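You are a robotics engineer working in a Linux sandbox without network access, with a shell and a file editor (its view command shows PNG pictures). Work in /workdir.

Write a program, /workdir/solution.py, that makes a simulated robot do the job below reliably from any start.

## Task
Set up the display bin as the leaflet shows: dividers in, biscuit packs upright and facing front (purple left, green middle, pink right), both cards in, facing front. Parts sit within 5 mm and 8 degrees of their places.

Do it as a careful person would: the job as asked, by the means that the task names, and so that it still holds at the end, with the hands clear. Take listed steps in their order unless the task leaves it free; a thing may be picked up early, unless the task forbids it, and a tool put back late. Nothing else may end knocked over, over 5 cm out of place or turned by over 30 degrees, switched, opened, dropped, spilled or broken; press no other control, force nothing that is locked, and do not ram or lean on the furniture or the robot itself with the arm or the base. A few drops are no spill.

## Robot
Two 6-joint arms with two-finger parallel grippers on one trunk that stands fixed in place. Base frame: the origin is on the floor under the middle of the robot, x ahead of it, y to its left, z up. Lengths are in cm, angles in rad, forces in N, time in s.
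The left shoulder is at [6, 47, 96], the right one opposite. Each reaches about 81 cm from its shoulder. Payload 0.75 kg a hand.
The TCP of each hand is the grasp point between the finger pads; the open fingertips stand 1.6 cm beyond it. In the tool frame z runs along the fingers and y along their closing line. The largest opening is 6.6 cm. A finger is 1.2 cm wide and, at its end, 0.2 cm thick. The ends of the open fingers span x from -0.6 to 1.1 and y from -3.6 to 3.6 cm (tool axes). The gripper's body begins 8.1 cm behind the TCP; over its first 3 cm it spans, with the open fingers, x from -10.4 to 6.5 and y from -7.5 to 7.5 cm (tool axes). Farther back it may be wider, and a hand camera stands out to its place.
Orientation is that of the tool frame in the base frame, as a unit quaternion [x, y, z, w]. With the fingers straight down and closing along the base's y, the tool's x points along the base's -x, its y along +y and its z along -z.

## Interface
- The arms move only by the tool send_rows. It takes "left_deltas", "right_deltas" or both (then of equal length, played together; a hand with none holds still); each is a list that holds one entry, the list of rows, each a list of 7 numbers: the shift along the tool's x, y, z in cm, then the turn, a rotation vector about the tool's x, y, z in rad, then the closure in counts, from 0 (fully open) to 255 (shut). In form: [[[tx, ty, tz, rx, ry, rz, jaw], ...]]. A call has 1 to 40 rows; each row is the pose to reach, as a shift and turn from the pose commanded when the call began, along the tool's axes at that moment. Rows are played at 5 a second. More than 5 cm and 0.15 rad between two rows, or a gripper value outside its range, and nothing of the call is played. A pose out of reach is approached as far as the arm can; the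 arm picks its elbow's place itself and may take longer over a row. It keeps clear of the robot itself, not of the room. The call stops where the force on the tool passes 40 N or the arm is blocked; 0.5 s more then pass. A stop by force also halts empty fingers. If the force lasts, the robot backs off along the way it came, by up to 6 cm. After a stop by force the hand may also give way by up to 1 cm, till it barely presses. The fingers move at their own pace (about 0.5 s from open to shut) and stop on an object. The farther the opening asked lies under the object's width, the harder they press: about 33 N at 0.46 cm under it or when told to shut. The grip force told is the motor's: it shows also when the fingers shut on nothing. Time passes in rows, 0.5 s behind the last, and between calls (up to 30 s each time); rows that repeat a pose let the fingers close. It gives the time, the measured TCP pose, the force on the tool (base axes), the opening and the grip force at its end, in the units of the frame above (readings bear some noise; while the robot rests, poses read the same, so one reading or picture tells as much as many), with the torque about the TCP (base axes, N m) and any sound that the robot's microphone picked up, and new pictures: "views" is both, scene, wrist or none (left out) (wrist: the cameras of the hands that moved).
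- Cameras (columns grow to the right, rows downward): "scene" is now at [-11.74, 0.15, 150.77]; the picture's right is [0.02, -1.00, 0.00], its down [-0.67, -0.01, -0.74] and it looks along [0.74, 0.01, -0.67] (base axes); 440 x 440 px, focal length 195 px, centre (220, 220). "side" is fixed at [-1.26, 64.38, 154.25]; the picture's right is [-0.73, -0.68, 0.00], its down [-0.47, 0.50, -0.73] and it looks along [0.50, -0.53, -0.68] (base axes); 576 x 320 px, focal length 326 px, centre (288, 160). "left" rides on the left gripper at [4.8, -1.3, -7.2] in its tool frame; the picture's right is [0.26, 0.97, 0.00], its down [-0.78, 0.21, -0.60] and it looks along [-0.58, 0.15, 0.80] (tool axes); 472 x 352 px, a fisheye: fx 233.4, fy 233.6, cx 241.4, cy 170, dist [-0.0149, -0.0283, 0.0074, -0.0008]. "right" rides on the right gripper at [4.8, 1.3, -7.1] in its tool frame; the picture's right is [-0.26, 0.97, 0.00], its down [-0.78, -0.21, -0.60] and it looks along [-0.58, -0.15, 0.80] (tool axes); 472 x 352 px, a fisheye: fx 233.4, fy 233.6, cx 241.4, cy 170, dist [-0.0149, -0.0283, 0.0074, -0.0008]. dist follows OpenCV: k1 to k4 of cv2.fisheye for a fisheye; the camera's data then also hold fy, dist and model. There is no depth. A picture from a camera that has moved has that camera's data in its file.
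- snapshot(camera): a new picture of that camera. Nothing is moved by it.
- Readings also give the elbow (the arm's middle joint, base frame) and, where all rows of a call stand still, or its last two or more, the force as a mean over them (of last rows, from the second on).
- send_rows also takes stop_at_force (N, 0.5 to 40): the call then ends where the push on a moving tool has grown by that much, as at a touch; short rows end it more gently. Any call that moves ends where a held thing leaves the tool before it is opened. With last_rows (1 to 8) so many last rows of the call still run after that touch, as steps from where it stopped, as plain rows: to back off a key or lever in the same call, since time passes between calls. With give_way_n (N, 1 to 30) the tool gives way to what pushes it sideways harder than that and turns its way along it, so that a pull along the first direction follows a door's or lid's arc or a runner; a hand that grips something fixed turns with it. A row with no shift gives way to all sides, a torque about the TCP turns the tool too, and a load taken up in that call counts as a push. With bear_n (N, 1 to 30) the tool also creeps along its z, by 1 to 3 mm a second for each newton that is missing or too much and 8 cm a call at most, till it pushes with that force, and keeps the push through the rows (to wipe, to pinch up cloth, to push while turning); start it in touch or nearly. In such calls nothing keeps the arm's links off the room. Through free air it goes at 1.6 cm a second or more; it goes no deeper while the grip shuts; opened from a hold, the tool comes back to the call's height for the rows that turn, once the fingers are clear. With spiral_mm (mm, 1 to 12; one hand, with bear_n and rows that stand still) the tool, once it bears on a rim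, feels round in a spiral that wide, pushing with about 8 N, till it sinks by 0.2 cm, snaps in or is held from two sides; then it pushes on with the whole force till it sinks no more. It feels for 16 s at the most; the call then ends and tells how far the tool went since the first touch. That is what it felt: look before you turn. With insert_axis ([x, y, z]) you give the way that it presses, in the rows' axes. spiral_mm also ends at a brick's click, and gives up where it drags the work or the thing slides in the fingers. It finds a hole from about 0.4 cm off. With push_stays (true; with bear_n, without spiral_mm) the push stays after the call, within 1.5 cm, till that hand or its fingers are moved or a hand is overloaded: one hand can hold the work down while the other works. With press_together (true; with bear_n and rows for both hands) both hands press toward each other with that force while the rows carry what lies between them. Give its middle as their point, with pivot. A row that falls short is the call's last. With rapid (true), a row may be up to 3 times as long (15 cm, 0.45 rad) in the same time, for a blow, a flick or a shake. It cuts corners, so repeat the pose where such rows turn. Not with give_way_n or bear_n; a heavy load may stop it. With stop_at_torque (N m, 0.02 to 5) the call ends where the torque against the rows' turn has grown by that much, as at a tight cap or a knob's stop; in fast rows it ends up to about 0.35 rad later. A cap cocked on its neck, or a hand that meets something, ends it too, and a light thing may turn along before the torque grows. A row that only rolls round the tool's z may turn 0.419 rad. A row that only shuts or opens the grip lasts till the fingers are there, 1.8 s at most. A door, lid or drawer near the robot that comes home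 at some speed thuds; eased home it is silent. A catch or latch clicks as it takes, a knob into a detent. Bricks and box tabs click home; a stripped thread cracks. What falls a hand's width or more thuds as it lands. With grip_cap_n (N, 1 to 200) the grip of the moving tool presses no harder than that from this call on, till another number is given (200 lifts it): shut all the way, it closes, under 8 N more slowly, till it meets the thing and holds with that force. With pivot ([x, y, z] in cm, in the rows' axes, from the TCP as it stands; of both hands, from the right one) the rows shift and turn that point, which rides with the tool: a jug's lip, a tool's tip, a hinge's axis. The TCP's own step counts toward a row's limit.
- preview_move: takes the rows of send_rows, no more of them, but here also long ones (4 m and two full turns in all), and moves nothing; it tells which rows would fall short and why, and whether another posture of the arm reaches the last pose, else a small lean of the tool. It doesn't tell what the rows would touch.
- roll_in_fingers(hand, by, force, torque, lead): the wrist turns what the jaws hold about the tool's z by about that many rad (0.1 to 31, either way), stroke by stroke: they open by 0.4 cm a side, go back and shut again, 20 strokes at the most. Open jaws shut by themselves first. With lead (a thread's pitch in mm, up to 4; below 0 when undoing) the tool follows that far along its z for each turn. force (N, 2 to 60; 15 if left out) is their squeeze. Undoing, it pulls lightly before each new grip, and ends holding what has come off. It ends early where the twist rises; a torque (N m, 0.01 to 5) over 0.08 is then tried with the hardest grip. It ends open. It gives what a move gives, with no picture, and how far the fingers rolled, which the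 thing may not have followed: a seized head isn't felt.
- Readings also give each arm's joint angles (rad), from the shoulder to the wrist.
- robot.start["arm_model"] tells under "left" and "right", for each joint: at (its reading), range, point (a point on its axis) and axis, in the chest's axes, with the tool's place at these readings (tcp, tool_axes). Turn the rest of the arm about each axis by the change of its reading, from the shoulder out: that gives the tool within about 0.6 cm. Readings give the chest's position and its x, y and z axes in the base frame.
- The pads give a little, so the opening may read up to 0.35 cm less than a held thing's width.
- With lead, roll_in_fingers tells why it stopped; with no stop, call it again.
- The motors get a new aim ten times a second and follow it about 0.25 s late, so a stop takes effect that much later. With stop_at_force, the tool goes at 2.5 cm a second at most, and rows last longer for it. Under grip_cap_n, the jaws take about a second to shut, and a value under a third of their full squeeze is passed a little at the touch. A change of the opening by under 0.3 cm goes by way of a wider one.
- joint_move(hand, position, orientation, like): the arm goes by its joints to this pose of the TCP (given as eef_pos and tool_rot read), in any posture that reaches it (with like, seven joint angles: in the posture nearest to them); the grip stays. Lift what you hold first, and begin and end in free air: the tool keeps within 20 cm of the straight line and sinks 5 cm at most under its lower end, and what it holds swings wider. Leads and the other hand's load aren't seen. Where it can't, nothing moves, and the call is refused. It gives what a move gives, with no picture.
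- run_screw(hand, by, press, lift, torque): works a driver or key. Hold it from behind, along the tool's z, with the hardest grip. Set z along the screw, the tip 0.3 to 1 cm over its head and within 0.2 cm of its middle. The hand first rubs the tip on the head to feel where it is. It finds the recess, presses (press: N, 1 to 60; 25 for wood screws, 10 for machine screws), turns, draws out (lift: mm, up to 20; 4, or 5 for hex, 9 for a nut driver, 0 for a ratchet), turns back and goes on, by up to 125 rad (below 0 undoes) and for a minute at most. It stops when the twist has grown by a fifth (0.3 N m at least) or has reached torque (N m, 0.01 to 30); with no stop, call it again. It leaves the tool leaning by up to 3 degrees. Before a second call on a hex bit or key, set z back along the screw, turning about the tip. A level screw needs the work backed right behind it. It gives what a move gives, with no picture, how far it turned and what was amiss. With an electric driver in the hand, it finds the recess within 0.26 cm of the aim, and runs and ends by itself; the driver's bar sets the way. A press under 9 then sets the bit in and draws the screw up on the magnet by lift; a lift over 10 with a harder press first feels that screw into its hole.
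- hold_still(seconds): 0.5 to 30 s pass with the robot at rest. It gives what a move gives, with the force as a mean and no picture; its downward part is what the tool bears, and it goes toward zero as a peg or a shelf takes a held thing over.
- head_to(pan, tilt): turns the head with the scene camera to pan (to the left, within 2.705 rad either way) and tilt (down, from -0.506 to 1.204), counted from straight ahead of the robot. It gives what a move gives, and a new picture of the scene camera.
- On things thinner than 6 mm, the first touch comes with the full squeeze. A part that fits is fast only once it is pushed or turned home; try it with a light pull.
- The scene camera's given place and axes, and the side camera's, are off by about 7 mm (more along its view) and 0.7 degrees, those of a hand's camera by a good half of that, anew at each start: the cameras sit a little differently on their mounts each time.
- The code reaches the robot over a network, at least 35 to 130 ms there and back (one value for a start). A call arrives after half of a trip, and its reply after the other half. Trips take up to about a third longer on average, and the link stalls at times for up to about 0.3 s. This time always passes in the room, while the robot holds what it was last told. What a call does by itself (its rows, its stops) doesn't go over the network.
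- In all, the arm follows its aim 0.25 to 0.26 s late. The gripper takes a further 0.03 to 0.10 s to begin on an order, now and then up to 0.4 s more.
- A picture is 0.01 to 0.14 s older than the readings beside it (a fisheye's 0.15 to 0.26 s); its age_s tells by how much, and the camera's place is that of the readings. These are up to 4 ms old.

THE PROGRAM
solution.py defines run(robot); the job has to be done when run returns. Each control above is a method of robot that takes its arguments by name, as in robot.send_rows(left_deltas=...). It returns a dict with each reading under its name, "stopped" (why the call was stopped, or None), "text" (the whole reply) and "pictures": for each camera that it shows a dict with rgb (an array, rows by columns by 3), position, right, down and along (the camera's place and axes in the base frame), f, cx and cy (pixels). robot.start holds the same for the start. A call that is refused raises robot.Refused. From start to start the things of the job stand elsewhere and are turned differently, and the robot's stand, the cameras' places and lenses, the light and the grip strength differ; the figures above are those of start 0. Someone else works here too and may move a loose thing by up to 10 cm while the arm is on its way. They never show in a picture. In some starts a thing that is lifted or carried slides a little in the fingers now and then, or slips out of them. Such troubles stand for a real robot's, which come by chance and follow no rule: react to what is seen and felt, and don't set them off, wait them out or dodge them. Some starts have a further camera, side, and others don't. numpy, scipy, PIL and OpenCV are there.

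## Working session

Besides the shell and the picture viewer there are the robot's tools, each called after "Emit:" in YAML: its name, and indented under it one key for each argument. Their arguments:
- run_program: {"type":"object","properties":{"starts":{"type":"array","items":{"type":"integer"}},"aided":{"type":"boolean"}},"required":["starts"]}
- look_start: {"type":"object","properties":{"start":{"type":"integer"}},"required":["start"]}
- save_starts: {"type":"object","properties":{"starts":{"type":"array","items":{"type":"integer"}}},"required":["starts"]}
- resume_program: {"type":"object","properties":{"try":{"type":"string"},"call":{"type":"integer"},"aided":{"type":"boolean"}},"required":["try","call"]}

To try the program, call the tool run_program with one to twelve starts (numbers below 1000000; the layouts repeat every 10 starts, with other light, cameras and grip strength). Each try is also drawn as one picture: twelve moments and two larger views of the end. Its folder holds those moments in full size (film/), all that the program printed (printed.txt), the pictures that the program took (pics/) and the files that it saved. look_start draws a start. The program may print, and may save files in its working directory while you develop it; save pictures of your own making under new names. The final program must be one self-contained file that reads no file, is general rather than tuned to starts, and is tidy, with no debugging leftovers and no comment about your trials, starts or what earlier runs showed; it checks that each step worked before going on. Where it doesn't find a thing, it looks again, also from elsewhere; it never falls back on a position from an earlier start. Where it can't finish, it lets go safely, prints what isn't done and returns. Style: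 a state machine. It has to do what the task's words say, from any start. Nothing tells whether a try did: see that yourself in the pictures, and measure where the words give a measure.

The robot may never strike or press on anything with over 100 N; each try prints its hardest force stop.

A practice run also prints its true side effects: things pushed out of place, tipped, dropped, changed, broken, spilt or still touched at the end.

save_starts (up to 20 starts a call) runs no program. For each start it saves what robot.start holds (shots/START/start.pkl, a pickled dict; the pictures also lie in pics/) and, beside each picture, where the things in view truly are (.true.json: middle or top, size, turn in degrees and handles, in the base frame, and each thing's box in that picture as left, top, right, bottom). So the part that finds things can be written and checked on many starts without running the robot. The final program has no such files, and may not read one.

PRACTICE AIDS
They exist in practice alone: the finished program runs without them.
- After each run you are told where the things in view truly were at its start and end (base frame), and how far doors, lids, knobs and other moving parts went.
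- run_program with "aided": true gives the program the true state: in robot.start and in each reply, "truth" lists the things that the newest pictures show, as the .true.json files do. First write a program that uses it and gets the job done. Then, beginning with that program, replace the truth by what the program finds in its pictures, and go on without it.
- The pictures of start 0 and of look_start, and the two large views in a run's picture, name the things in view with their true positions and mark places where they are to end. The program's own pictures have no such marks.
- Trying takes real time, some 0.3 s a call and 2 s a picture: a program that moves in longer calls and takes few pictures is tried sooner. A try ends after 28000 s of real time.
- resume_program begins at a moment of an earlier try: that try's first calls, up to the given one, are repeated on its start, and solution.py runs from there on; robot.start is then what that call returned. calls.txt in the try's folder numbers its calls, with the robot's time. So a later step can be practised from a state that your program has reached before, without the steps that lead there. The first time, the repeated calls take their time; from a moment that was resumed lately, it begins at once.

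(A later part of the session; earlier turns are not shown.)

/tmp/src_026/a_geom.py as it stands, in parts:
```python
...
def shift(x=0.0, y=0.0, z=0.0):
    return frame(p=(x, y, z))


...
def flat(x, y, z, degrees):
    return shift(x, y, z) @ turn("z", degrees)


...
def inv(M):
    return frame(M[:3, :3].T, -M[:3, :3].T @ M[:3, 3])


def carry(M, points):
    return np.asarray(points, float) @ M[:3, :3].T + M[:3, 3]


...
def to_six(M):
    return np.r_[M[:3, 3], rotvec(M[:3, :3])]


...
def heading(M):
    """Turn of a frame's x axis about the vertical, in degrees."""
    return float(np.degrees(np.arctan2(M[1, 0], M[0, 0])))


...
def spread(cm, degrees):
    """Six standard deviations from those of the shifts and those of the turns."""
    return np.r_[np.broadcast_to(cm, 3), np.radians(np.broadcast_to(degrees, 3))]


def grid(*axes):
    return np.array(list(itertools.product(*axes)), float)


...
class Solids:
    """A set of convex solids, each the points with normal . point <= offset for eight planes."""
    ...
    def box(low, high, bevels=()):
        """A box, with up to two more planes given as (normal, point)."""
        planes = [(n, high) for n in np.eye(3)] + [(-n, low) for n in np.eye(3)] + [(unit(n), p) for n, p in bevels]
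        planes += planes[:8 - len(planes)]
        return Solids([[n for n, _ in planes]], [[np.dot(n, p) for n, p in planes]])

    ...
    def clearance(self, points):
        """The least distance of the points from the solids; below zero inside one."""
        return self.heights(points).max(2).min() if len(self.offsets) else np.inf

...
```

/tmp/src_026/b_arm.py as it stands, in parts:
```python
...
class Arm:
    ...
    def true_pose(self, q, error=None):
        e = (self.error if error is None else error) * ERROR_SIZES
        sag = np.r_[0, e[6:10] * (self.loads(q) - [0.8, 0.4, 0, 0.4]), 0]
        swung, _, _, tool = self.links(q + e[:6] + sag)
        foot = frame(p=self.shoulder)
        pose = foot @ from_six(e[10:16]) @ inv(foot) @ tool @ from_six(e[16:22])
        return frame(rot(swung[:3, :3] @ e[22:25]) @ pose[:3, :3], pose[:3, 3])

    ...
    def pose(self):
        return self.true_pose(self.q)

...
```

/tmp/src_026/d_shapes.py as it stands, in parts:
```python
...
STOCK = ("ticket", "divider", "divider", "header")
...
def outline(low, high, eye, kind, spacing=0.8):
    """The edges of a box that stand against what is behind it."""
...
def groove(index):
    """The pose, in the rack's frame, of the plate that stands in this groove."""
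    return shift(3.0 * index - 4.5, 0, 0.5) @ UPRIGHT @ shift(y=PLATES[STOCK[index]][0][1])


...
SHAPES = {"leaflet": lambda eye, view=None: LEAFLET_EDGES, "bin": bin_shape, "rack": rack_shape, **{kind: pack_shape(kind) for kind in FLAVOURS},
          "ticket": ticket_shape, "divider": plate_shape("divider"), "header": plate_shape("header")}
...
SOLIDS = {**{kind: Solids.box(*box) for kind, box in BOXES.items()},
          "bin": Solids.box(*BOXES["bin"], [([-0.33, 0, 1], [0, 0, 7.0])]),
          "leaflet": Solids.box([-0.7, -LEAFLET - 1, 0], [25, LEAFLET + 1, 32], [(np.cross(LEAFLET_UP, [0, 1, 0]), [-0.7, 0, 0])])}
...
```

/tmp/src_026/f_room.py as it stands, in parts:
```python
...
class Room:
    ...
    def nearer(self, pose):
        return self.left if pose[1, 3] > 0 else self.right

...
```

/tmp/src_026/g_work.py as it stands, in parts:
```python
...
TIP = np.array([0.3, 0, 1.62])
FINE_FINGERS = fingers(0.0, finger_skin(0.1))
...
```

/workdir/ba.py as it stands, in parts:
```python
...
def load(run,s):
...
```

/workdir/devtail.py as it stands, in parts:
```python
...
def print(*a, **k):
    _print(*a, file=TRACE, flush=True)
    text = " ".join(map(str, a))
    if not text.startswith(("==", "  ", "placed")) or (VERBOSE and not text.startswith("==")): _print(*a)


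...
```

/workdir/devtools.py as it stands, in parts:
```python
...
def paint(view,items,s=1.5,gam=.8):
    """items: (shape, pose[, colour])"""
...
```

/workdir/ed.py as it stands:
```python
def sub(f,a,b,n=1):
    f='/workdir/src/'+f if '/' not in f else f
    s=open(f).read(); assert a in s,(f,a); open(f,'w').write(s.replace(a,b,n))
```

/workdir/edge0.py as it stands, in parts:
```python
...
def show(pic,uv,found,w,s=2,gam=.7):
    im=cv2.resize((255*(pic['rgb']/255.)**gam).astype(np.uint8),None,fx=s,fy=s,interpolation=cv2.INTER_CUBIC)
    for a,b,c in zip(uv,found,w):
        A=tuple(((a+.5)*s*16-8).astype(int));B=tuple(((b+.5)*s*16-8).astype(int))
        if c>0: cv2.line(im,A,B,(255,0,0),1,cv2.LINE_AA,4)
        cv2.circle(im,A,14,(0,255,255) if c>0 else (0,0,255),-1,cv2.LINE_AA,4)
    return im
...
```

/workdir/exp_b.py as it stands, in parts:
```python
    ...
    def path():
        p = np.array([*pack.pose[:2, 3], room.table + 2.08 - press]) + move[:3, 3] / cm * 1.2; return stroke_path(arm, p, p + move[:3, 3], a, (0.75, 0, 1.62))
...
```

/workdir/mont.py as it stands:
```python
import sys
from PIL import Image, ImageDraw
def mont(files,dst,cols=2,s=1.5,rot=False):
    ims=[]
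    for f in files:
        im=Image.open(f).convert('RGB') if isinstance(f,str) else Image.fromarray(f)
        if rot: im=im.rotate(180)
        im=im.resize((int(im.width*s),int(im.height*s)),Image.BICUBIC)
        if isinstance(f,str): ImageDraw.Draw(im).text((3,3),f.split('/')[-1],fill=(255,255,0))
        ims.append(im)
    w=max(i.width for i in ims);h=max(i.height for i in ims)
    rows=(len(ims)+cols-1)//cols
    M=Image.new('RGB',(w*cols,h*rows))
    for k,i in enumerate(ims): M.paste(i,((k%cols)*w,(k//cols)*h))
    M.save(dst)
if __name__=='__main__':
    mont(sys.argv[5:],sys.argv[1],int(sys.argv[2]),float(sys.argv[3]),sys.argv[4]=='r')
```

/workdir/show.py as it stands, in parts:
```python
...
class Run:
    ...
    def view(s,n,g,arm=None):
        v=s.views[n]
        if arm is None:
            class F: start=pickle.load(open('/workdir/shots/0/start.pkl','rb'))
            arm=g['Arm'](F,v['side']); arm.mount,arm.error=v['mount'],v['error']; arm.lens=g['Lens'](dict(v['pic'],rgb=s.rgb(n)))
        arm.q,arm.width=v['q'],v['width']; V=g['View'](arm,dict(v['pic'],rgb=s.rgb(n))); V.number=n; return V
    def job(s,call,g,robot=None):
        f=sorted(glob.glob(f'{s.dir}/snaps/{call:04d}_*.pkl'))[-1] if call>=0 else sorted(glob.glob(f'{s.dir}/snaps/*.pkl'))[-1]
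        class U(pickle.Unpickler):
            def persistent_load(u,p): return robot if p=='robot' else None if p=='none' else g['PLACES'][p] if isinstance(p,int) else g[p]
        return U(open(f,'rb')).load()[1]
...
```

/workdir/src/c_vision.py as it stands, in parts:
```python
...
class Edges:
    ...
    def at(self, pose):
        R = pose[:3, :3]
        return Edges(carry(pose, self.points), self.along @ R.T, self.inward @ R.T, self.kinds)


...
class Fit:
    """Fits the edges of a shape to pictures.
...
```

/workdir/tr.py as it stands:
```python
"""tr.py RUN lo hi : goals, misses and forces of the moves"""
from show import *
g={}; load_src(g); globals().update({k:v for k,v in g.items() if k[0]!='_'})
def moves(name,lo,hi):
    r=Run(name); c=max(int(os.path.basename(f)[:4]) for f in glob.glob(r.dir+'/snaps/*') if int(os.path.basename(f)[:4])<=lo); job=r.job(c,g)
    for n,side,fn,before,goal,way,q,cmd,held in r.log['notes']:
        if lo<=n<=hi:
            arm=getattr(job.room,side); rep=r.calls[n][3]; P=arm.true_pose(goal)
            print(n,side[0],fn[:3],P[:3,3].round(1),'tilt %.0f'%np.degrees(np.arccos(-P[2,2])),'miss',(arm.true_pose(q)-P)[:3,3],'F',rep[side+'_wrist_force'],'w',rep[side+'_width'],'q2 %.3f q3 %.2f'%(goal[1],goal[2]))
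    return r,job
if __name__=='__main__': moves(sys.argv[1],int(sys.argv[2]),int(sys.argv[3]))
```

```bash
cd /workdir; grep -n "== .* push_pack" runs/026_start19/trace.txt | head -5; python - <<'E'
from tr import *
core=Solids.box([-2.8,-2.1,-1.03],[2.8,2.1,1.05]); rim=Solids.box([-3.8,-2.9,-.1],[3.8,2.9,.1])
for name in ('026_start19','026_start12','026_start11','026_start13','026_start14','026_start10'):
  r=Run(name); cs=sorted(int(os.path.basename(f)[:4]) for f in glob.glob(r.dir+'/snaps/*push_pack*'))[:3]
  for c in cs:
    job=r.job(c,g); P=job.pack.pose; print(name,c,P[:3,3],'%.0f'%heading(P))
    for n,side,fn,before,goal,way,q,cmd,held in r.log['notes']:
        arm=getattr(job.room,side)
        if c<n<c+8 and arm is job.room.nearer(P):
            T=arm.true_pose(q); F=carry(inv(P)@T,FINE_FINGERS); tip=carry(inv(P)@T,TIP)
            if tip[2]<2: print('   ',n,fn[:3],'tip',tip,'goal',carry(inv(P)@arm.true_pose(goal),TIP),'tilt %.0f'%np.degrees(np.arccos(-T[2,2])),'axis',(inv(P)@T)[:3,2],'core %.2f rim %.2f'%(core.clearance(F),rim.clearance(F)))
E
```

```text
158:== 674 push_pack t=1073
197:== 807 push_pack t=1286
203:== 816 push_pack t=1303
209:== 824 push_pack t=1316
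215:== 833 push_pack t=1331
026_start19 674 [37.57 -4.83 77.45] -87
026_start19 807 [ 44.44 -13.05  77.45] -87
026_start19 816 [65.61 14.77 75.18] -107
    819 fol tip [-3.75  5.64  0.36] goal [-3.58  5.55  0.17] tilt 42 axis [ 0.1   0.67 -0.74] core 0.67 rim 0.94
    820 fol tip [-4.77  0.15  0.07] goal [-4.72  0.07 -0.13] tilt 22 axis [ 0.05  0.38 -0.92] core 0.95 rim 0.51
026_start12 536 [38.66  8.39 77.41] -88
    537 fol tip [-28.12   3.1  -37.44] goal [-27.87   2.65 -37.21] tilt 30 axis [ 0.09 -0.87 -0.49] core 31.06 rim 31.99
    538 fol tip [-28.16  -0.23 -37.2 ] goal [-27.87  -0.35 -37.21] tilt 29 axis [ 0.09 -0.87 -0.48] core 30.86 rim 31.79
    539 fol tip [-28.11  -1.97 -37.35] goal [-27.87  -2.35 -37.21] tilt 29 axis [ 0.09 -0.87 -0.48] core 31.00 rim 31.93
    540 set tip [-27.89  -2.38 -37.16] goal [-27.87  -2.35 -37.21] tilt 29 axis [ 0.09 -0.87 -0.48] core 30.83 rim 31.76
    541 fol tip [-27.92  -2.29 -34.23] goal [-27.83  -2.42 -34.18] tilt 20 axis [ 0.07 -0.94 -0.34] core 28.64 rim 29.57
    542 fol tip [-27.9    2.74 -35.49] goal [-27.86   2.61 -35.46] tilt 24 axis [ 0.08 -0.91 -0.4 ] core 29.56 rim 30.49
    543 fol tip [-24.19   7.34 -28.03] goal [-24.09   7.37 -28.06] tilt 21 axis [ 0.04 -0.94 -0.35] core 21.91 rim 22.84
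026_start12 545 [71.01 32.99 75.15] -66
    547 fol tip [-2.96  5.1   1.67] goal [-2.79  5.24  1.92] tilt 29 axis [ 0.25  0.41 -0.88] core 1.46 rim 1.54
    548 fol tip [-2.78  5.41  0.31] goal [-2.79  5.24 -0.08] tilt 29 axis [ 0.26  0.42 -0.87] core 0.91 rim 0.98
    549 set tip [-2.93  5.18 -0.11] goal [-2.79  5.24 -0.08] tilt 29 axis [ 0.26  0.41 -0.88] core 0.62 rim 0.68
    550 fol tip [-4.03  2.39 -0.14] goal [-3.85  2.4  -0.15] tilt 20 axis [ 0.18  0.29 -0.94] core 0.43 rim -0.09
026_start12 1001 [39.41 -8.7  77.41] -88
026_start11 444 [40.18  8.62 77.35] -93
    445 fol tip [-30.2    2.89 -35.26] goal [-30.17   2.74 -35.2 ] tilt 39 axis [ 0.07 -0.77 -0.63] core 28.34 rim 29.27
    446 fol tip [-30.34  -0.2  -35.29] goal [-30.17  -0.26 -35.2 ] tilt 39 axis [ 0.06 -0.77 -0.63] core 28.37 rim 29.30
    447 fol tip [-30.34  -2.05 -35.32] goal [-30.17  -2.26 -35.2 ] tilt 39 axis [ 0.06 -0.78 -0.63] core 28.42 rim 29.35
    448 fol tip [-30.74  -2.21 -29.61] goal [-30.7   -2.43 -29.55] tilt 19 axis [ 0.03 -0.94 -0.33] core 25.94 rim 25.20
    449 fol tip [-30.96   2.75 -30.74] goal [-30.86   2.6  -30.82] tilt 23 axis [ 0.04 -0.92 -0.39] core 26.20 rim 25.99
    450 fol tip [-26.1    7.34 -24.  ] goal [-26.07   7.26 -24.16] tilt 21 axis [-0.01 -0.93 -0.36] core 21.96 rim 20.96
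026_start11 902 [39.29 -8.43 77.36] -93
026_start13 433 [38.41  8.62 77.41] -87
    434 fol tip [-25.65   3.28 -37.22] goal [-25.47   2.63 -36.84] tilt 28 axis [ 0.1  -0.88 -0.46] core 30.91 rim 31.84
    435 fol tip [-25.77  -0.51 -36.81] goal [-25.47  -0.37 -36.84] tilt 27 axis [ 0.1  -0.89 -0.44] core 30.57 rim 31.50
    436 fol tip [-25.59  -2.31 -36.98] goal [-25.47  -2.37 -36.84] tilt 27 axis [ 0.1  -0.89 -0.44] core 30.74 rim 31.67
    437 fol tip [-18.94  -2.43 -32.34] goal [-19.18  -2.44 -32.21] tilt 18 axis [ 0.1  -0.95 -0.3 ] core 26.72 rim 27.65
    438 fol tip [-20.24   2.92 -32.28] goal [-20.31   2.55 -32.19] tilt 17 axis [ 0.09 -0.96 -0.28] core 26.76 rim 27.69
    439 fol tip [-19.93   6.96 -32.62] goal [-19.78   6.96 -32.67] tilt 24 axis [ 0.22 -0.91 -0.35] core 27.24 rim 28.17
026_start13 838 [42.62 -8.28 77.42] -87
026_start13 887 [39.42 -8.46 77.42] -87
    888 fol tip [ 17.93   2.55 -23.22] goal [ 17.87   2.51 -23.28] tilt 12 axis [-0.07 -0.98 -0.2 ] core 18.19 rim 19.12
    889 fol tip [ 18.01  -0.45 -23.18] goal [ 17.87  -0.49 -23.28] tilt 12 axis [-0.06 -0.98 -0.2 ] core 18.15 rim 19.08
    890 fol tip [ 17.99  -2.46 -23.09] goal [ 17.87  -2.49 -23.28] tilt 12 axis [-0.06 -0.98 -0.19] core 18.08 rim 19.01
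    891 fol tip [ 15.11  -2.58 -19.71] goal [ 15.23  -2.49 -19.82] tilt 12 axis [-0.08 -0.98 -0.2 ] core 14.61 rim 15.54
    892 fol tip [ 15.9    2.53 -20.32] goal [ 15.89   2.51 -20.3 ] tilt 12 axis [-0.08 -0.98 -0.2 ] core 15.23 rim 16.16
    893 fol tip [ 10.97   7.47 -16.57] goal [ 10.9    7.38 -16.63] tilt 21 axis [-0.   -0.93 -0.36] core 10.51 rim 11.44
026_start14 511 [39.29  8.28 77.41] -87
    512 fol tip [-25.46   3.08 -34.89] goal [-25.46   2.6  -34.38] tilt 23 axis [ 0.09 -0.92 -0.38] core 28.97 rim 29.90
    513 fol tip [-25.52  -0.21 -34.66] goal [-25.46  -0.4  -34.38] tilt 22 axis [ 0.09 -0.93 -0.36] core 28.83 rim 29.76
    514 fol tip [-25.52  -2.72 -34.41] goal [-25.46  -2.4  -34.38] tilt 22 axis [ 0.09 -0.93 -0.36] core 28.58 rim 29.51
    515 fol tip [-26.74  -2.57 -31.69] goal [-26.79  -2.48 -31.69] tilt 13 axis [ 0.05 -0.97 -0.22] core 26.69 rim 27.62
    516 fol tip [-26.46   2.66 -32.89] goal [-26.25   2.55 -32.83] tilt 17 axis [ 0.06 -0.96 -0.28] core 27.51 rim 28.44
    517 fol tip [-23.41   7.12 -24.86] goal [-23.29   7.08 -24.82] tilt 21 axis [ 0.05 -0.94 -0.35] core 19.87 rim 19.66
026_start14 759 [39.86 -0.25 77.41] -87
026_start14 767 [77.4  33.98 75.15] -76
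    769 fol tip [-4.91 -2.07  1.96] goal [-4.89 -2.    1.9 ] tilt 27 axis [ 0.17  0.42 -0.89] core 1.60 rim 1.60
    770 fol tip [-4.83 -1.98  0.02] goal [-4.89 -2.   -0.1 ] tilt 27 axis [ 0.17  0.42 -0.89] core 1.17 rim 0.53
    771 fol tip [ 0.85 -4.23 -0.24] goal [ 0.75 -4.09 -0.08] tilt 29 axis [ 0.22  0.43 -0.88] core 1.64 rim 0.84
026_start10 689 [39.6  -0.55 77.39] -87
```

```bash
cd /workdir; for s in 10 14 16 18 19; do grep -B2 "pull_rack: " runs/026_start$s/trace.txt | grep "pull_rack t" | awk -v s=$s '{print s,$2}'; done | paste -sd' '; python - <<'E'
from tr import *
for name,c in (('026_start14',186),('026_start16',None),('026_start18',None),('026_start19',None),('026_start10',None)):
  r=Run(name); cs=sorted(int(os.path.basename(f)[:4]) for f in glob.glob(r.dir+'/snaps/*pull_rack*'))
  for c in cs:
    f=glob.glob(r.dir+'/snaps/%04d_pull_rack*'%c)[0]
    class U(pickle.Unpickler):
        def persistent_load(u,p): return None if p in('robot','none') else g['PLACES'][p] if isinstance(p,int) else g[p]
    job=U(open(f,'rb')).load()[1]; P=job.room.rack.pose; arm=job.room.right
    print(name,c,P[:3,3],'%.0f'%heading(P),[(inv(P)@t.pose)[:3,3].round(1).tolist() for t in job.room.stock.values()])
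    for n,side,fn,before,goal,way,q,cmd,held in r.log['notes']:
        if c<n<c+7 and side=='right':
            T=arm.true_pose(q); tip=carry(inv(P)@T,TIP); G=carry(inv(P)@arm.true_pose(goal),TIP)
            if G[2]<6: print('   ',n,fn[:3],'tip',tip,'goal',G,'tilt %.0f'%np.degrees(np.arccos(-T[2,2])),r.calls[n][3]['right_wrist_force'])
E
```

```text
10 168 14 186 14 197 16 171 16 206 16 217 16 228 18 186 19 192
026_start14 141 [ 67.11 -37.19  74.04] 6 [[-4.3, -0.1, 3.0], [-1.5, 0.0, 3.6], [1.5, 0.0, 3.6], [4.5, 0.0, 4.2]]
    146 fol tip [-15.14  -5.47   2.85] goal [-15.24  -5.51   2.7 ] tilt 10 [0.3, 0.7, 1.1]
    147 set tip [-15.24  -5.48   2.7 ] goal [-15.24  -5.51   2.7 ] tilt 10 [-0.4, -0.5, 0.9]
026_start14 161 [ 67.27 -37.26  74.06] 6 [[-4.3, -0.1, 3.0], [-1.5, 0.0, 3.6], [1.5, 0.0, 3.6], [4.5, 0.0, 4.2]]
    164 fol tip [ 0.25 -2.34  4.99] goal [ 0.42 -2.26  5.03] tilt 12 [-2.9, -0.5, 1.6]
    165 fol tip [-6.88 -2.21  5.24] goal [-7.16 -1.81  5.03] tilt 13 [8.9, -0.5, -1.1]
026_start14 169 [ 61.65 -38.54  74.06] -2 [[-4.5, 0.4, 3.0], [-1.7, 0.1, 3.6], [1.4, 0.1, 3.6], [4.4, 0.2, 4.2]]
026_start14 178 [ 61.63 -38.44  74.07] -3 [[-4.5, 0.3, 3.0], [-1.7, 0.1, 3.6], [1.4, 0.0, 3.6], [4.4, -0.0, 4.2]]
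    181 fol tip [0.27 2.94 4.99] goal [0.18 3.02 5.  ] tilt 12 [2.0, -0.2, 1.2]
    182 fol tip [-3.66  3.22  5.17] goal [-4.01  3.67  5.  ] tilt 13 [8.7, 0.7, -2.0]
026_start14 186 [ 59.27 -36.81  74.07] 7 [[-4.8, -0.5, 3.0], [-1.5, 0.0, 3.6], [1.5, 0.0, 3.6], [4.5, 0.0, 4.2]]
    189 fol tip [ 1.28 -0.93  6.72] goal [ 0.47 -0.93  5.03] tilt 14 [0.1, -0.9, 16.2]
    190 set tip [ 1.3  -0.94  6.7 ] goal [ 0.47 -0.93  5.03] tilt 14 [2.5, 0.7, 19.7]
    191 set tip [ 1.28 -0.95  6.7 ] goal [ 0.47 -0.93  5.03] tilt 14 [1.5, -0.3, 24.6]
026_start14 197 [ 59.27 -36.76  74.07] 6 [[-4.5, 0.0, 3.0], [-1.5, 0.0, 3.6], [1.3, -0.2, 3.5], [4.5, 0.0, 4.2]]
    200 fol tip [ 0.96 -0.88  6.61] goal [ 0.48 -0.92  5.03] tilt 14 [-4.6, -0.6, 16.7]
    201 set tip [ 1.24 -0.89  6.59] goal [ 0.48 -0.92  5.03] tilt 14 [-6.0, -0.9, 16.8]
    202 set tip [ 1.32 -0.88  6.57] goal [ 0.48 -0.92  5.03] tilt 14 [0.2, 0.0, 20.9]
026_start14 208 [ 59.2  -37.65  74.07] 8 [[-4.7, 0.5, 3.0], [-1.7, 0.2, 3.6], [1.6, 0.1, 3.6], [4.5, 0.0, 4.2]]
    211 fol tip [-0.01 -1.65  5.16] goal [ 0.11 -1.56  5.01] tilt 12 [0.9, -0.5, 2.3]
    212 fol tip [-1.67 -1.54  5.15] goal [-1.71 -1.73  5.01] tilt 12 [8.7, 0.8, -1.0]
026_start16 126 [ 72.19 -36.25  73.99] 31 [[-4.3, -0.3, 3.0], [-1.5, 0.0, 3.6], [1.5, 0.0, 3.6], [4.5, -0.0, 4.2]]
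    129 fol tip [ 1.59 -5.24  5.37] goal [ 1.5  -5.14  5.18] tilt 31 [-0.8, 0.1, 3.7]
    130 fol tip [-7.25 -1.88  5.45] goal [-7.64 -2.06  5.03] tilt 13 [10.9, 1.4, -1.0]
026_start16 134 [ 67.5  -37.64  73.99] 7 [[-4.7, -0.5, 3.0], [-1.5, 0.0, 3.6], [1.5, 0.0, 3.6], [4.5, 0.0, 4.2]]
    138 fol tip [-14.02   6.24   2.8 ] goal [-13.96   6.3    2.78] tilt 10 [1.4, -0.3, 0.6]
    139 fol tip [-14.04   6.27   0.39] goal [-13.96   6.3    0.38] tilt 10 [0.5, 1.3, 0.9]
    140 gri tip [-14.11   6.29   0.29] goal [-13.96   6.3    0.38] tilt 10 [-1.0, -0.3, 1.6]
026_start16 151 [ 67.5  -37.79  74.  ] 8 [[-4.8, -0.3, 3.0], [-1.5, -0.0, 3.6], [1.5, 0.0, 3.6], [4.5, -0.0, 4.2]]
    156 fol tip [-13.84  -3.82   2.9 ] goal [-13.87  -3.85   2.74] tilt 10 [0.1, 0.2, 1.1]
    157 set tip [-13.81  -3.83   2.84] goal [-13.87  -3.85   2.74] tilt 10 [1.5, 0.3, 1.4]
026_start16 171 [ 67.6  -38.47  73.99] 9 [[-4.7, 0.5, 3.0], [-1.5, 0.0, 3.6], [1.3, 0.1, 3.5], [4.5, 0.0, 4.2]]
    174 fol tip [ 1.13 -0.93  6.59] goal [ 0.44 -1.09  5.03] tilt 14 [4.5, 0.8, 13.5]
    175 set tip [ 1.04 -0.94  6.6 ] goal [ 0.44 -1.09  5.03] tilt 14 [-4.1, 0.3, 15.8]
    176 set tip [ 1.14 -0.94  6.56] goal [ 0.44 -1.09  5.03] tilt 14 [3.9, 1.0, 19.8]
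026_start16 182 [ 67.46 -37.51  73.99] 8 [[-4.7, -0.5, 3.0], [-1.5, 0.0, 3.6], [1.5, 0.0, 3.6], [4.5, 0.0, 4.2]]
    186 fol tip [-10.07  16.     2.77] goal [-10.07  16.02   2.77] tilt 10 [0.8, -0.9, 1.4]
    187 fol tip [-10.06  16.     0.41] goal [-10.07  16.02   0.37] tilt 10 [0.6, -0.2, 2.0]
    188 gri tip [-10.08  16.04   0.33] goal [-10.07  16.02   0.37] tilt 10 [-3.4, -2.3, 3.6]
026_start16 198 [ 67.43 -37.6   73.99] 7 [[-4.7, -0.2, 3.0], [-1.7, -0.4, 3.6], [1.3, -0.2, 3.5], [4.5, 0.0, 4.2]]
    201 fol tip [-0.12 -2.14  5.1 ] goal [-0.03 -2.02  4.99] tilt 12 [1.5, 1.0, 2.0]
    202 fol tip [-7.55 -2.26  5.15] goal [-7.65 -1.99  4.99] tilt 12 [8.2, 0.5, -1.1]
026_start16 206 [ 61.15 -38.84  73.99] -0 [[-4.7, 0.1, 3.0], [-1.7, -0.3, 3.6], [1.3, -0.2, 3.5], [4.5, 0.0, 4.2]]
    209 fol tip [0.9  4.05 6.52] goal [0.14 4.29 4.99] tilt 14 [0.3, -1.9, 12.6]
    210 set tip [0.96 4.07 6.52] goal [0.14 4.29 4.99] tilt 14 [-1.8, -1.9, 16.9]
    211 set tip [0.92 4.07 6.51] goal [0.14 4.29 4.99] tilt 14 [0.6, -1.4, 21.4]
026_start16 217 [ 61.21 -38.81  73.99] 0 [[-4.8, -0.5, 3.0], [-1.5, 0.0, 3.6], [1.5, 0.0, 3.6], [4.5, 0.0, 4.2]]
    220 fol tip [1.34 4.32 6.61] goal [0.61 4.64 5.03] tilt 14 [-1.6, -1.6, 14.9]
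    221 set tip [1.4  4.33 6.61] goal [0.61 4.64 5.03] tilt 14 [2.5, -1.9, 17.1]
    222 set tip [1.32 4.33 6.6 ] goal [0.61 4.64 5.03] tilt 14 [-2.1, -1.8, 21.4]
026_start16 228 [ 61.2  -39.7   73.99] 2 [[-4.8, 0.5, 3.0], [-1.5, -0.0, 3.6], [1.5, 0.0, 3.6], [4.5, 0.0, 4.2]]
    231 fol tip [1.17 4.26 6.58] goal [0.58 4.58 5.03] tilt 14 [-3.6, -1.3, 15.1]
    232 set tip [1.18 4.26 6.57] goal [0.58 4.58 5.03] tilt 14 [-2.7, -3.2, 18.4]
    233 set tip [1.26 4.27 6.58] goal [0.58 4.58 5.03] tilt 14 [-3.9, -2.7, 19.8]
026_start16 239 [ 61.15 -38.73  73.99] -0 [[-4.7, 0.0, 3.0], [-1.7, -0.4, 3.6], [1.6, -0.6, 3.6], [4.5, 0.0, 4.2]]
    242 fol tip [0.12 4.13 5.06] goal [0.16 4.2  5.  ] tilt 12 [0.8, 0.5, 0.7]
    243 fol tip [-8.42  5.79  5.23] goal [-8.8   6.14  5.  ] tilt 13 [7.1, 0.8, -0.4]
026_start18 141 [ 74.68 -35.75  74.11] -20 [[-4.3, 0.1, 3.0], [-1.5, 0.0, 3.6], [1.5, -0.0, 3.6], [4.5, -0.0, 4.2]]
    147 fol tip [-12.32 -13.48   2.67] goal [-12.24 -13.48   2.72] tilt 10 [0.9, -0.4, 1.4]
026_start18 162 [ 74.76 -35.51  74.11] -19 [[-4.3, 0.1, 3.0], [-1.5, 0.0, 3.6], [1.5, -0.0, 3.6], [4.5, -0.0, 4.2]]
    165 fol tip [ 1.41 -2.02  4.84] goal [ 1.48 -1.94  5.18] tilt 29 [-2.7, 0.0, 1.1]
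    166 fol tip [-5.97 -4.28  5.65] goal [-6.59 -3.82  5.03] tilt 13 [14.0, 0.9, 0.5]
026_start18 170 [ 70.01 -36.06  74.11] -32 [[-4.7, -0.0, 3.0], [-1.5, -0.0, 3.6], [1.3, -0.1, 3.6], [4.5, -0.0, 4.2]]
    174 fol tip [-15.39   4.16   2.88] goal [-15.45   4.08   2.79] tilt 10 [1.8, 0.1, 0.9]
    175 fol tip [-15.49   4.06   0.47] goal [-15.45   4.08   0.39] tilt 10 [1.9, 0.1, 1.2]
    176 gri tip [-15.64   3.89   0.07] goal [-15.45   4.08   0.39] tilt 10 [0.5, -0.1, 1.9]
026_start18 186 [ 70.06 -36.02  74.11] -32 [[-4.7, -0.1, 3.0], [-1.6, -0.1, 3.6], [1.3, -0.1, 3.6], [4.5, -0.0, 4.2]]
    189 fol tip [1.31 2.13 6.42] goal [0.64 2.02 5.08] tilt 23 [3.1, 0.1, 12.4]
    190 set tip [1.19 2.15 6.43] goal [0.64 2.02 5.08] tilt 22 [-0.8, -0.8, 13.9]
    191 set tip [1.2  2.17 6.43] goal [0.64 2.02 5.08] tilt 22 [-3.0, -1.0, 15.4]
026_start18 197 [ 69.94 -36.05  74.11] -32 [[-4.6, -0.1, 3.0], [-1.6, -0.1, 3.6], [1.3, -0.0, 3.6], [4.3, -0.0, 4.2]]
    200 fol tip [0.37 2.04 5.11] goal [0.5  1.96 5.07] tilt 20 [1.7, 0.1, 0.8]
    201 fol tip [-5.02 -0.89  5.24] goal [-5.38 -0.83  5.  ] tilt 13 [12.1, 1.5, -1.9]
026_start19 144 [ 67.93 -40.65  74.12] 14 [[-4.5, 0.0, 3.0], [-1.5, 0.0, 3.6], [1.5, 0.0, 3.6], [4.4, -0.4, 4.2]]
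    149 fol tip [-12.27   5.88   2.94] goal [-12.29   5.9    2.78] tilt 10 [0.3, 0.1, 1.6]
    150 set tip [-12.29   6.03   2.75] goal [-12.29   5.9    2.78] tilt 10 [2.1, 0.7, 0.9]
026_start19 163 [ 67.87 -40.63  74.13] 14 [[-4.5, -0.0, 3.0], [-1.5, -0.0, 3.6], [1.5, 0.0, 3.6], [4.4, -0.4, 4.2]]
    168 fol tip [-15.78  -7.99   2.86] goal [-15.68  -8.05   2.76] tilt 10 [0.5, -0.5, 1.6]
    169 set tip [-15.54  -8.05   2.86] goal [-15.68  -8.05   2.76] tilt 10 [-4.5, 0.4, 0.6]
026_start19 184 [ 67.83 -40.63  74.12] 14 [[-4.5, 0.0, 3.0], [-1.5, 0.0, 3.6], [1.5, 0.0, 3.6], [4.4, -0.4, 4.2]]
    187 fol tip [ 0.55 -4.65  4.99] goal [ 0.6  -4.63  5.03] tilt 12 [1.8, 0.6, 0.9]
    188 fol tip [-8.07 -4.17  5.34] goal [-8.28 -4.01  5.03] tilt 13 [8.5, -0.1, -0.3]
026_start19 192 [ 62.73 -43.8   74.12] -10 [[-4.5, 0.5, 3.0], [-1.7, 0.1, 3.6], [1.4, 0.1, 3.6], [4.5, 0.0, 4.2]]
    195 fol tip [0.99 4.79 6.57] goal [0.38 4.86 5.01] tilt 14 [-4.4, -1.7, 13.3]
    196 set tip [1.12 4.78 6.57] goal [0.38 4.86 5.01] tilt 14 [-1.4, -1.2, 16.6]
    197 set tip [1.18 4.79 6.56] goal [0.38 4.86 5.01] tilt 14 [-0.7, -0.6, 21.9]
026_start10 142 [ 73.54 -36.02  74.05] -2 [[-4.4, -0.1, 3.0], [-1.4, 0.0, 3.6], [1.6, 0.1, 3.6], [4.6, 0.1, 4.3]]
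    147 fol tip [-13.65  -8.81   2.65] goal [-13.6   -8.82   2.75] tilt 10 [1.0, 0.0, 1.7]
    148 fol tip [-13.78  -8.87   0.25] goal [-13.6   -8.82   0.35] tilt 10 [-1.9, 0.2, 2.0]
026_start10 160 [ 73.23 -36.45  74.04] 0 [[-4.3, 0.4, 3.1], [-1.5, 0.0, 3.6], [1.5, 0.0, 3.6], [4.5, 0.0, 4.2]]
    163 fol tip [ 0.93 -6.31  5.23] goal [ 0.96 -6.33  5.14] tilt 25 [1.7, 0.0, 1.7]
    164 fol tip [-7.56 -4.61  5.27] goal [-7.89 -3.58  5.03] tilt 13 [10.8, -0.5, -1.0]
026_start10 168 [ 68.81 -36.29  74.04] -26 [[-4.6, 0.2, 3.0], [-1.5, -0.0, 3.6], [1.3, -0.0, 3.5], [4.4, 0.0, 4.2]]
    171 fol tip [1.6  1.69 6.6 ] goal [0.91 1.79 5.07] tilt 19 [3.7, -0.6, 14.9]
    172 set tip [1.63 1.7  6.61] goal [0.91 1.79 5.07] tilt 19 [-7.7, -3.0, 12.3]
    173 set tip [1.65 1.71 6.58] goal [0.91 1.79 5.07] tilt 19 [4.9, 0.0, 19.8]
026_start10 179 [ 68.74 -36.17  74.04] -26 [[-4.6, 0.1, 3.0], [-1.7, -0.1, 3.6], [1.4, -0.0, 3.6], [4.3, -0.0, 4.2]]
    182 fol tip [0.16 1.64 4.77] goal [0.33 1.7  5.02] tilt 15 [-1.4, 0.2, 0.8]
    183 fol tip [-6.27 -1.78  5.26] goal [-6.58 -1.83  5.  ] tilt 13 [11.7, 2.2, -1.6]
```

```bash
cd /workdir; grep -n "take_plate\|rack " runs/026_start13/trace.txt | tail -12; python tr.py 026_start13 980 1026; python show.py 026_start13 a 3 0.9 984-1024
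```

```text
240:  rack 0.76/113 [-1.5 -1.3 -0.5  0.1  0.3 -0.1]
249:== 981 take_plate t=1517
250:  rack 0.50/113 [ 2.1  1.1 -0.4 -0.  -0.2 -0.8]
251:header card, take_plate: the right fingers shut to 0.00 cm, not to 0.25
254:== 1000 take_plate t=1540
255:  rack 0.54/113 [ 2.8  1.9 -0.4 -0.  -0.2 -1.8]
256:header card, take_plate: the right hand met something on its way down
259:== 1018 take_plate t=1564
260:  rack 0.72/114 [-0.2  1.2 -0.2 -0.  -0.1 -0.5]
279:== 1098 return_rack t=1688
281:== 1106 return_rack t=1703
286:   rack [ 64.8  -36.62] -14.9
981 r fol [ 35.7 -44.1 101.4] tilt 6 miss [-0.08 -0.16  0.15] F [3.3, 0.6, -0.9] w 0.76 q2 -0.250 q3 2.00
982 r fol [ 54.6 -39.8  89.3] tilt 37 miss [-0.19  0.07  0.27] F [-2.6, 0.0, 1.4] w 6.59 q2 0.271 q3 1.94
985 r fol [ 67.4 -40.8  88.8] tilt 35 miss [ 0.07 -0.09  0.09] F [-4.2, 0.7, 0.1] w 2.0 q2 1.003 q3 0.63
988 r fol [ 67.4 -40.8  84.4] tilt 35 miss [-0.27 -0.09 -0.31] F [-5.5, 0.0, 0.5] w 2.0 q2 1.041 q3 0.70
989 r set [ 67.4 -40.8  84.4] tilt 35 miss [ 0.41 -0.13  0.67] F [-3.5, -0.4, 0.9] w 2.0 q2 1.041 q3 0.70
990 r set [ 67.4 -40.8  84.4] tilt 35 miss [-0.25 -0.05 -0.27] F [10.6, -1.0, -1.2] w 2.0 q2 1.041 q3 0.70
991 r set [ 67.4 -40.8  84.4] tilt 35 miss [-0.01 -0.02  0.22] F [-7.9, 0.6, -0.1] w 2.0 q2 1.041 q3 0.70
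992 r set [ 67.4 -40.8  84.4] tilt 35 miss [ 0.02 -0.05  0.14] F [-7.0, 0.3, 0.9] w 2.0 q2 1.041 q3 0.70
993 r set [ 67.4 -40.8  84.4] tilt 35 miss [-0.01 -0.06 -0.03] F [3.8, -0.2, 0.3] w 2.0 q2 1.041 q3 0.70
994 r fol [ 67.4 -40.8  81.8] tilt 35 miss [-0.01  0.88  0.92] F [-8.3, 1.9, 9.4] w 1.94 q2 1.075 q3 0.72
995 r set [ 67.4 -40.8  81.8] tilt 35 miss [0.27 0.75 0.81] F [-9.3, 2.4, 8.8] w 1.94 q2 1.075 q3 0.72
996 r set [ 67.4 -40.8  81.8] tilt 35 miss [-0.18  0.57  0.02] F [-0.2, 1.5, 4.4] w 1.94 q2 1.075 q3 0.72
997 r gri [ 67.4 -40.8  81.8] tilt 35 miss [-0.46 -0.01 -0.81] F [-4.5, 1.0, 2.7] w 0.0 q2 1.075 q3 0.72
1000 r fol [ 67.  -40.8  89. ] tilt 35 miss [-0.08 -0.07  0.42] F [-0.2, -0.4, -1.8] w 0.0 q2 0.997 q3 0.63
1001 r fol [ 53.9 -40.5  88.8] tilt 41 miss [-0.08  0.1  -0.12] F [5.2, -0.6, -1.6] w 6.59 q2 0.265 q3 2.01
1004 r fol [ 67.5 -40.4  88.8] tilt 35 miss [-0.06 -0.04 -0.01] F [-9.3, 0.6, 0.1] w 2.05 q2 1.009 q3 0.62
1007 r fol [ 67.5 -40.4  84.4] tilt 35 miss [-0.19 -0.03 -0.46] F [-8.7, 0.3, 0.5] w 2.05 q2 1.046 q3 0.69
1008 r set [ 67.5 -40.4  84.4] tilt 35 miss [ 0.42 -0.03  1.01] F [-3.7, 1.2, -0.7] w 2.05 q2 1.046 q3 0.69
1009 r set [ 67.5 -40.4  84.4] tilt 35 miss [-0.07 -0.08 -0.38] F [1.1, 0.3, 1.2] w 2.05 q2 1.046 q3 0.69
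1010 r set [ 67.5 -40.4  84.4] tilt 35 miss [ 0.3  -0.08  0.74] F [-2.4, 1.5, -1.2] w 2.05 q2 1.046 q3 0.69
1011 r set [ 67.5 -40.4  84.4] tilt 35 miss [-0.36  0.6  -0.77] F [6.6, 0.1, 0.0] w 2.05 q2 1.046 q3 0.69
1012 r set [ 67.5 -40.4  84.4] tilt 35 miss [ 0.05 -0.    0.22] F [1.4, 0.4, -2.2] w 2.05 q2 1.046 q3 0.69
1013 r fol [ 67.5 -40.4  81.8] tilt 35 miss [0.28 1.83 1.89] F [0.6, 1.5, 11.7] w 2.05 q2 1.080 q3 0.71
1014 r set [ 67.5 -40.4  81.8] tilt 35 miss [0.45 1.78 1.79] F [-2.5, 6.2, 15.4] w 2.08 q2 1.080 q3 0.71
1015 r set [ 67.5 -40.4  81.8] tilt 35 miss [0.34 1.88 1.83] F [5.9, 4.7, 21.8] w 2.08 q2 1.080 q3 0.71
1018 r fol [ 67.  -41.9  88.4] tilt 34 miss [ 0.   -0.02  0.27] F [6.2, -1.0, -1.1] w 2.05 q2 1.000 q3 0.64
1019 r fol [ 53.9 -40.5  88.8] tilt 41 miss [-0.11 -0.07  0.05] F [4.8, -1.1, -2.3] w 6.59 q2 0.265 q3 2.01
1022 r fol [ 51.8 -32.8  97.5] tilt 25 miss [ 0.12 -0.03  0.16] F [0.7, 0.1, -1.3] w 6.59 q2 0.199 q3 1.67
1025 r fol [ 67.4 -40.6  88.8] tilt 35 miss [-0.1  -0.06  0.11] F [-7.3, 0.2, -0.2] w 2.0 q2 0.977 q3 0.68
[984, 987, 1003, 1006, 1021, 1024]
```

View /workdir/v/a.png

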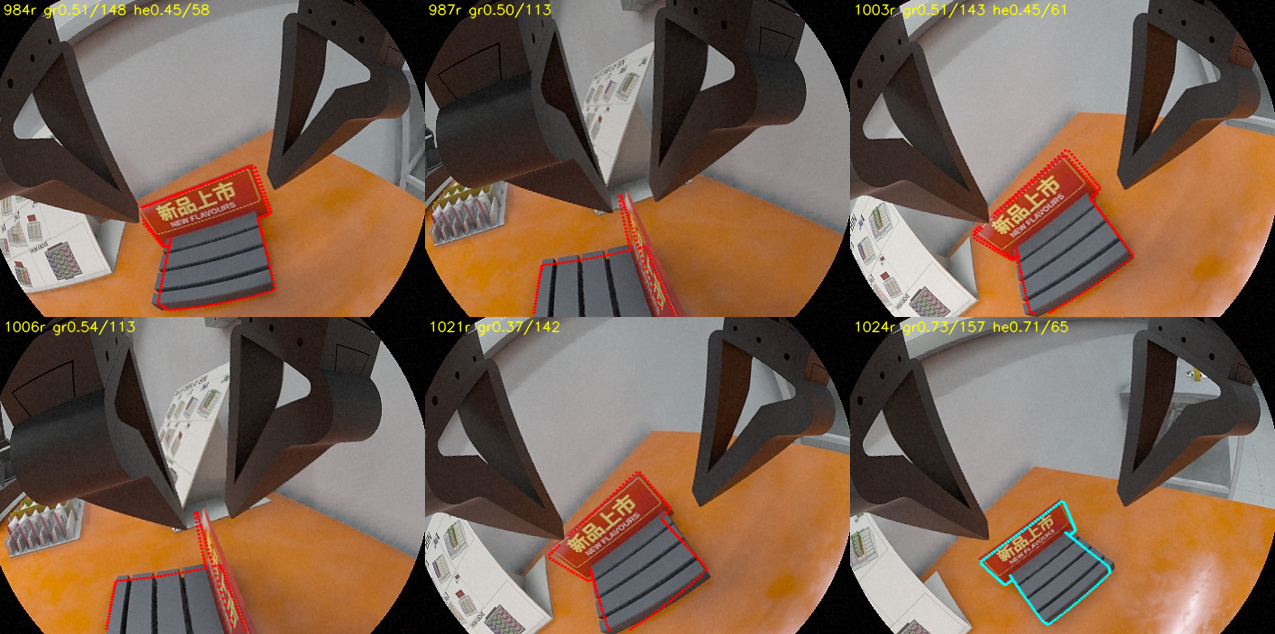

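```bash
cd /workdir; cat >> show.py <<'E'
E
python - <<'E'
from ed import sub
sub('/workdir/show.py',"""    def job(s,call,g,robot=None):
        f=sorted(glob.glob(f'{s.dir}/snaps/{call:04d}_*.pkl'))[-1] if""","""    def states(s,name=''): return sorted((int(os.path.basename(f)[:4]),os.path.basename(f)[5:-4]) for f in glob.glob(s.dir+f'/snaps/*{name}*'))
    def job(s,call,g,robot=None,state='*'):
        f=sorted(glob.glob(f'{s.dir}/snaps/{call:04d}_{state}.pkl'))[-1] if""")
E
cat > t25.py <<'E'
from tr import *
d6=lambda A,B:(to_six(inv(A)@B)*[10,10,10,57,57,57]).round(0)
ims=[]
r=Run('026_start13')
for n in (984,1003,1021,1024):
    V=r.view(n,g); F=[f for f in r.log['fits'] if f['n']==n]; G=max([f for f in F if f['kind']=='group'],key=lambda f:f['hits']); V.pose=G['camera']
    P=flat(*G['pose'][:2,3],74.03,heading(G['pose'])); print(n,G['pose'][:3,3],heading(G['pose']),[('%.2f'%f['score'],f['pose'][:2,3].round(1).tolist(),round(heading(f['pose']))) for f in F if f['kind']=='group'])
    scr=SOLIDS['header'].at(P@groove(3))
    fits=[Fit(rack_shape,[V],P@flat(x,y,0,0),spread([2,2,.2],[.7,.7,10]),(10,7,5,4),[scr]) for x,y in grid([-.7,0,.7],[-.7,0,.7])]
    f=max(fits,key=lambda f:f.hits); print('   rack alone %.2f/%d'%(f.score,f.count),f.pose[:3,3],heading(f.pose))
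    H=f.pose@groove(3); fits=[Fit(SHAPES['header'],[V],H@shift(x,0,z),spread([1.5,.07,.25],[4,1,.5]),(10,7,4,3),[SOLIDS['rack'].at(f.pose)]) for x,z in grid([-.7,0,.7],[-.3,0,.3])]
    h=max(fits,key=lambda f:f.hits); print('   header %.2f/%d'%(h.score,h.count),d6(H,h.pose))
    im=paint(V,[(rack_shape,f.pose),(SHAPES['header'],h.pose,(0,255,0))],2)[::-1,::-1]; ims.append(np.ascontiguousarray(im[300:700,240:680]))
mont(ims,'/workdir/v/a.png',2,1)
E
python t25.py
```

```text
984 [ 64.01 -36.22  74.22] -15.175741563059814 [('0.51', [64.0, -36.2], -15), ('0.42', [66.7, -37.0], -15), ('0.48', [64.2, -36.1], -13)]
   rack alone 0.70/88 [ 64.09 -36.24  74.07] -15.462101424881707
   header 0.89/61 [-4.  1. -4. -7.  0. -0.]
1003 [ 64.   -36.17  74.46] -13.361723532566325 [('0.51', [64.0, -36.2], -13), ('0.47', [64.1, -36.3], -15), ('0.42', [64.9, -36.0], -10)]
   rack alone 0.70/86 [ 64.16 -36.3   74.05] -15.197947557976576
   header 0.97/59 [-9.  1. -4. -6.  1. -0.]
1021 [ 64.28 -36.03  74.17] -9.106004934746995 [('0.32', [64.1, -36.2], -12), ('0.31', [66.3, -36.6], -8), ('0.37', [64.3, -36.0], -9)]
   rack alone 0.72/87 [ 64.   -36.51  74.04] -16.12280039051599
   header 0.72/62 [-11.  -0.   2.   1.  -0.  -0.]
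1024 [ 64.27 -35.69  74.03] -15.85947915998072 [('0.58', [73.6, -34.8], -14), ('0.73', [74.1, -35.0], -119), ('0.36', [65.7, -36.5], -8), ('0.73', [64.3, -35.7], -16), ('0.48', [66.6, -36.5], -17)]
   rack alone 0.71/92 [ 64.26 -35.72  74.03] -16.2026241331485
   header 0.91/66 [-1.  1. -5. -7.  0.  0.]
```

View /workdir/v/a.png

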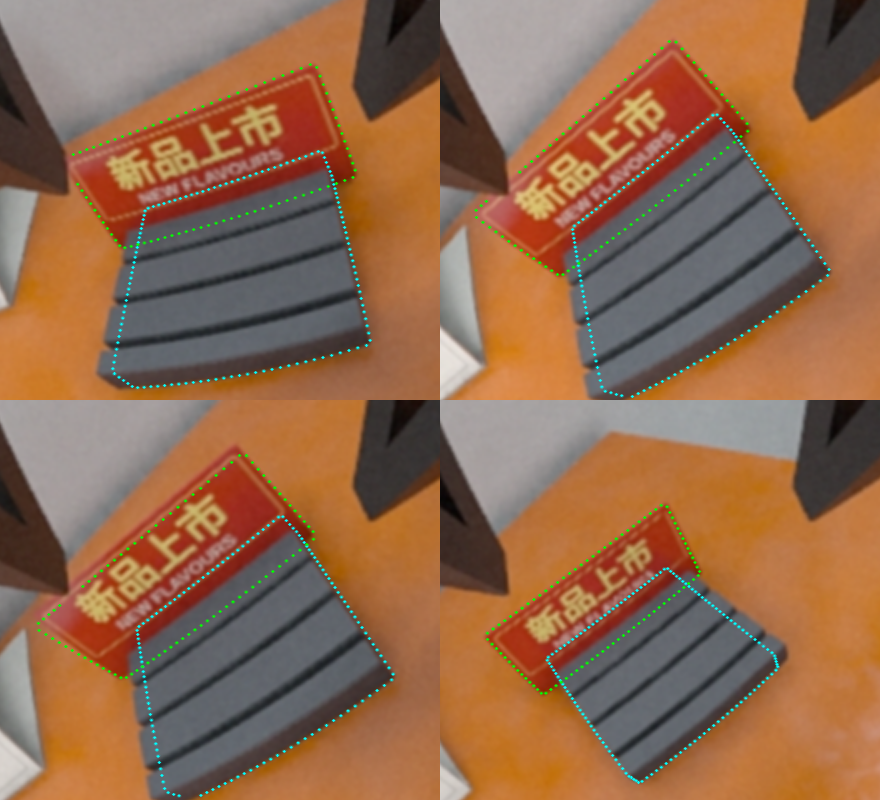

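```bash
cd /workdir; cat > t26.py <<'E'
from tr import *
for s in (10,11,12,13,14,15,16,17,18,19):
    r=Run(f'026_start{s}'); st=r.states(); res=[]
    for a,name in st:
        if name not in('return_rack','take_plate'): continue
        vs=[n for n in r.views if n>a]
        if not vs: continue
        n=vs[0]; F=[f for f in r.log['fits'] if f['n']==n and f['kind']=='group']
        if not F: continue
        job=r.job(a,g,state=name)
        if len(job.room.stock)>2: continue
        V=r.view(n,g); G=max(F,key=lambda f:f['hits']); V.pose=G['camera']; P=flat(*G['pose'][:2,3],job.room.table,heading(G['pose']))
        scr=sum((SOLIDS[STOCK[i]].at(P@groove(i)) for i in job.room.stock),Solids()); best=[]
        for w,l in grid([5.8,6,6.2,6.4,6.6,6.8,7],[5.9,6.1,6.3]):
            sh=lambda eye,view=None: outline([-l,-w,0],[l,w,2.0],eye,'dark',.4)
            for y in (-.4,.4):
                f=Fit(sh,[V],P@shift(y=y),spread([2,2,.05],[.2,.2,10]),(8,5,3,2),[scr]); best.append((round(f.score,2),float(w),float(l)))
        res.append(max(best))
    print(s,res)
E
python t26.py
```

```text
10 [(0.99, 6.4, 6.3), (0.99, 6.4, 6.3), (1.0, 6.4, 6.3), (1.0, 6.4, 6.1), (1.0, 6.4, 6.1)]
11 [(0.97, 6.4, 6.3), (0.98, 6.4, 6.1)]
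12 [(0.99, 6.4, 6.3), (0.84, 6.4, 6.3), (0.95, 6.4, 6.3), (0.98, 6.4, 6.1), (1.0, 6.4, 6.1), (0.99, 6.4, 6.1)]
13 [(0.95, 6.4, 6.3), (1.0, 6.4, 6.1), (0.99, 6.4, 6.3), (1.0, 6.4, 5.9), (0.99, 6.4, 6.3), (1.0, 6.4, 6.1)]
14 [(1.0, 6.4, 6.3), (1.0, 6.4, 6.3), (1.0, 6.4, 6.1), (1.0, 6.4, 6.1), (1.0, 6.4, 6.1)]
15 [(0.98, 6.4, 6.3), (0.97, 6.4, 6.3), (0.99, 6.4, 6.3), (0.98, 6.4, 6.3)]
16 [(0.94, 6.4, 6.3), (0.98, 6.4, 6.3), (0.99, 6.4, 6.1), (0.99, 6.4, 6.1), (0.99, 6.4, 6.1), (0.98, 6.4, 6.1), (0.99, 6.4, 6.1)]
17 [(0.95, 6.4, 6.3), (0.95, 6.4, 6.3), (0.95, 6.4, 6.3), (0.98, 6.4, 6.1), (0.98, 6.4, 6.3), (0.97, 6.4, 6.3), (0.95, 6.4, 6.3), (0.98, 6.4, 6.1), (0.98, 6.4, 6.3), (0.96, 6.4, 6.3), (0.98, 6.4, 6.3)]
18 [(0.99, 6.4, 6.3), (0.99, 6.4, 6.3), (0.98, 6.4, 6.3), (0.99, 6.4, 6.1), (0.99, 6.4, 6.1)]
19 [(0.96, 6.4, 6.3), (0.99, 6.4, 6.3), (0.99, 6.4, 6.3), (1.0, 6.4, 6.1), (1.0, 6.4, 6.1)]
```

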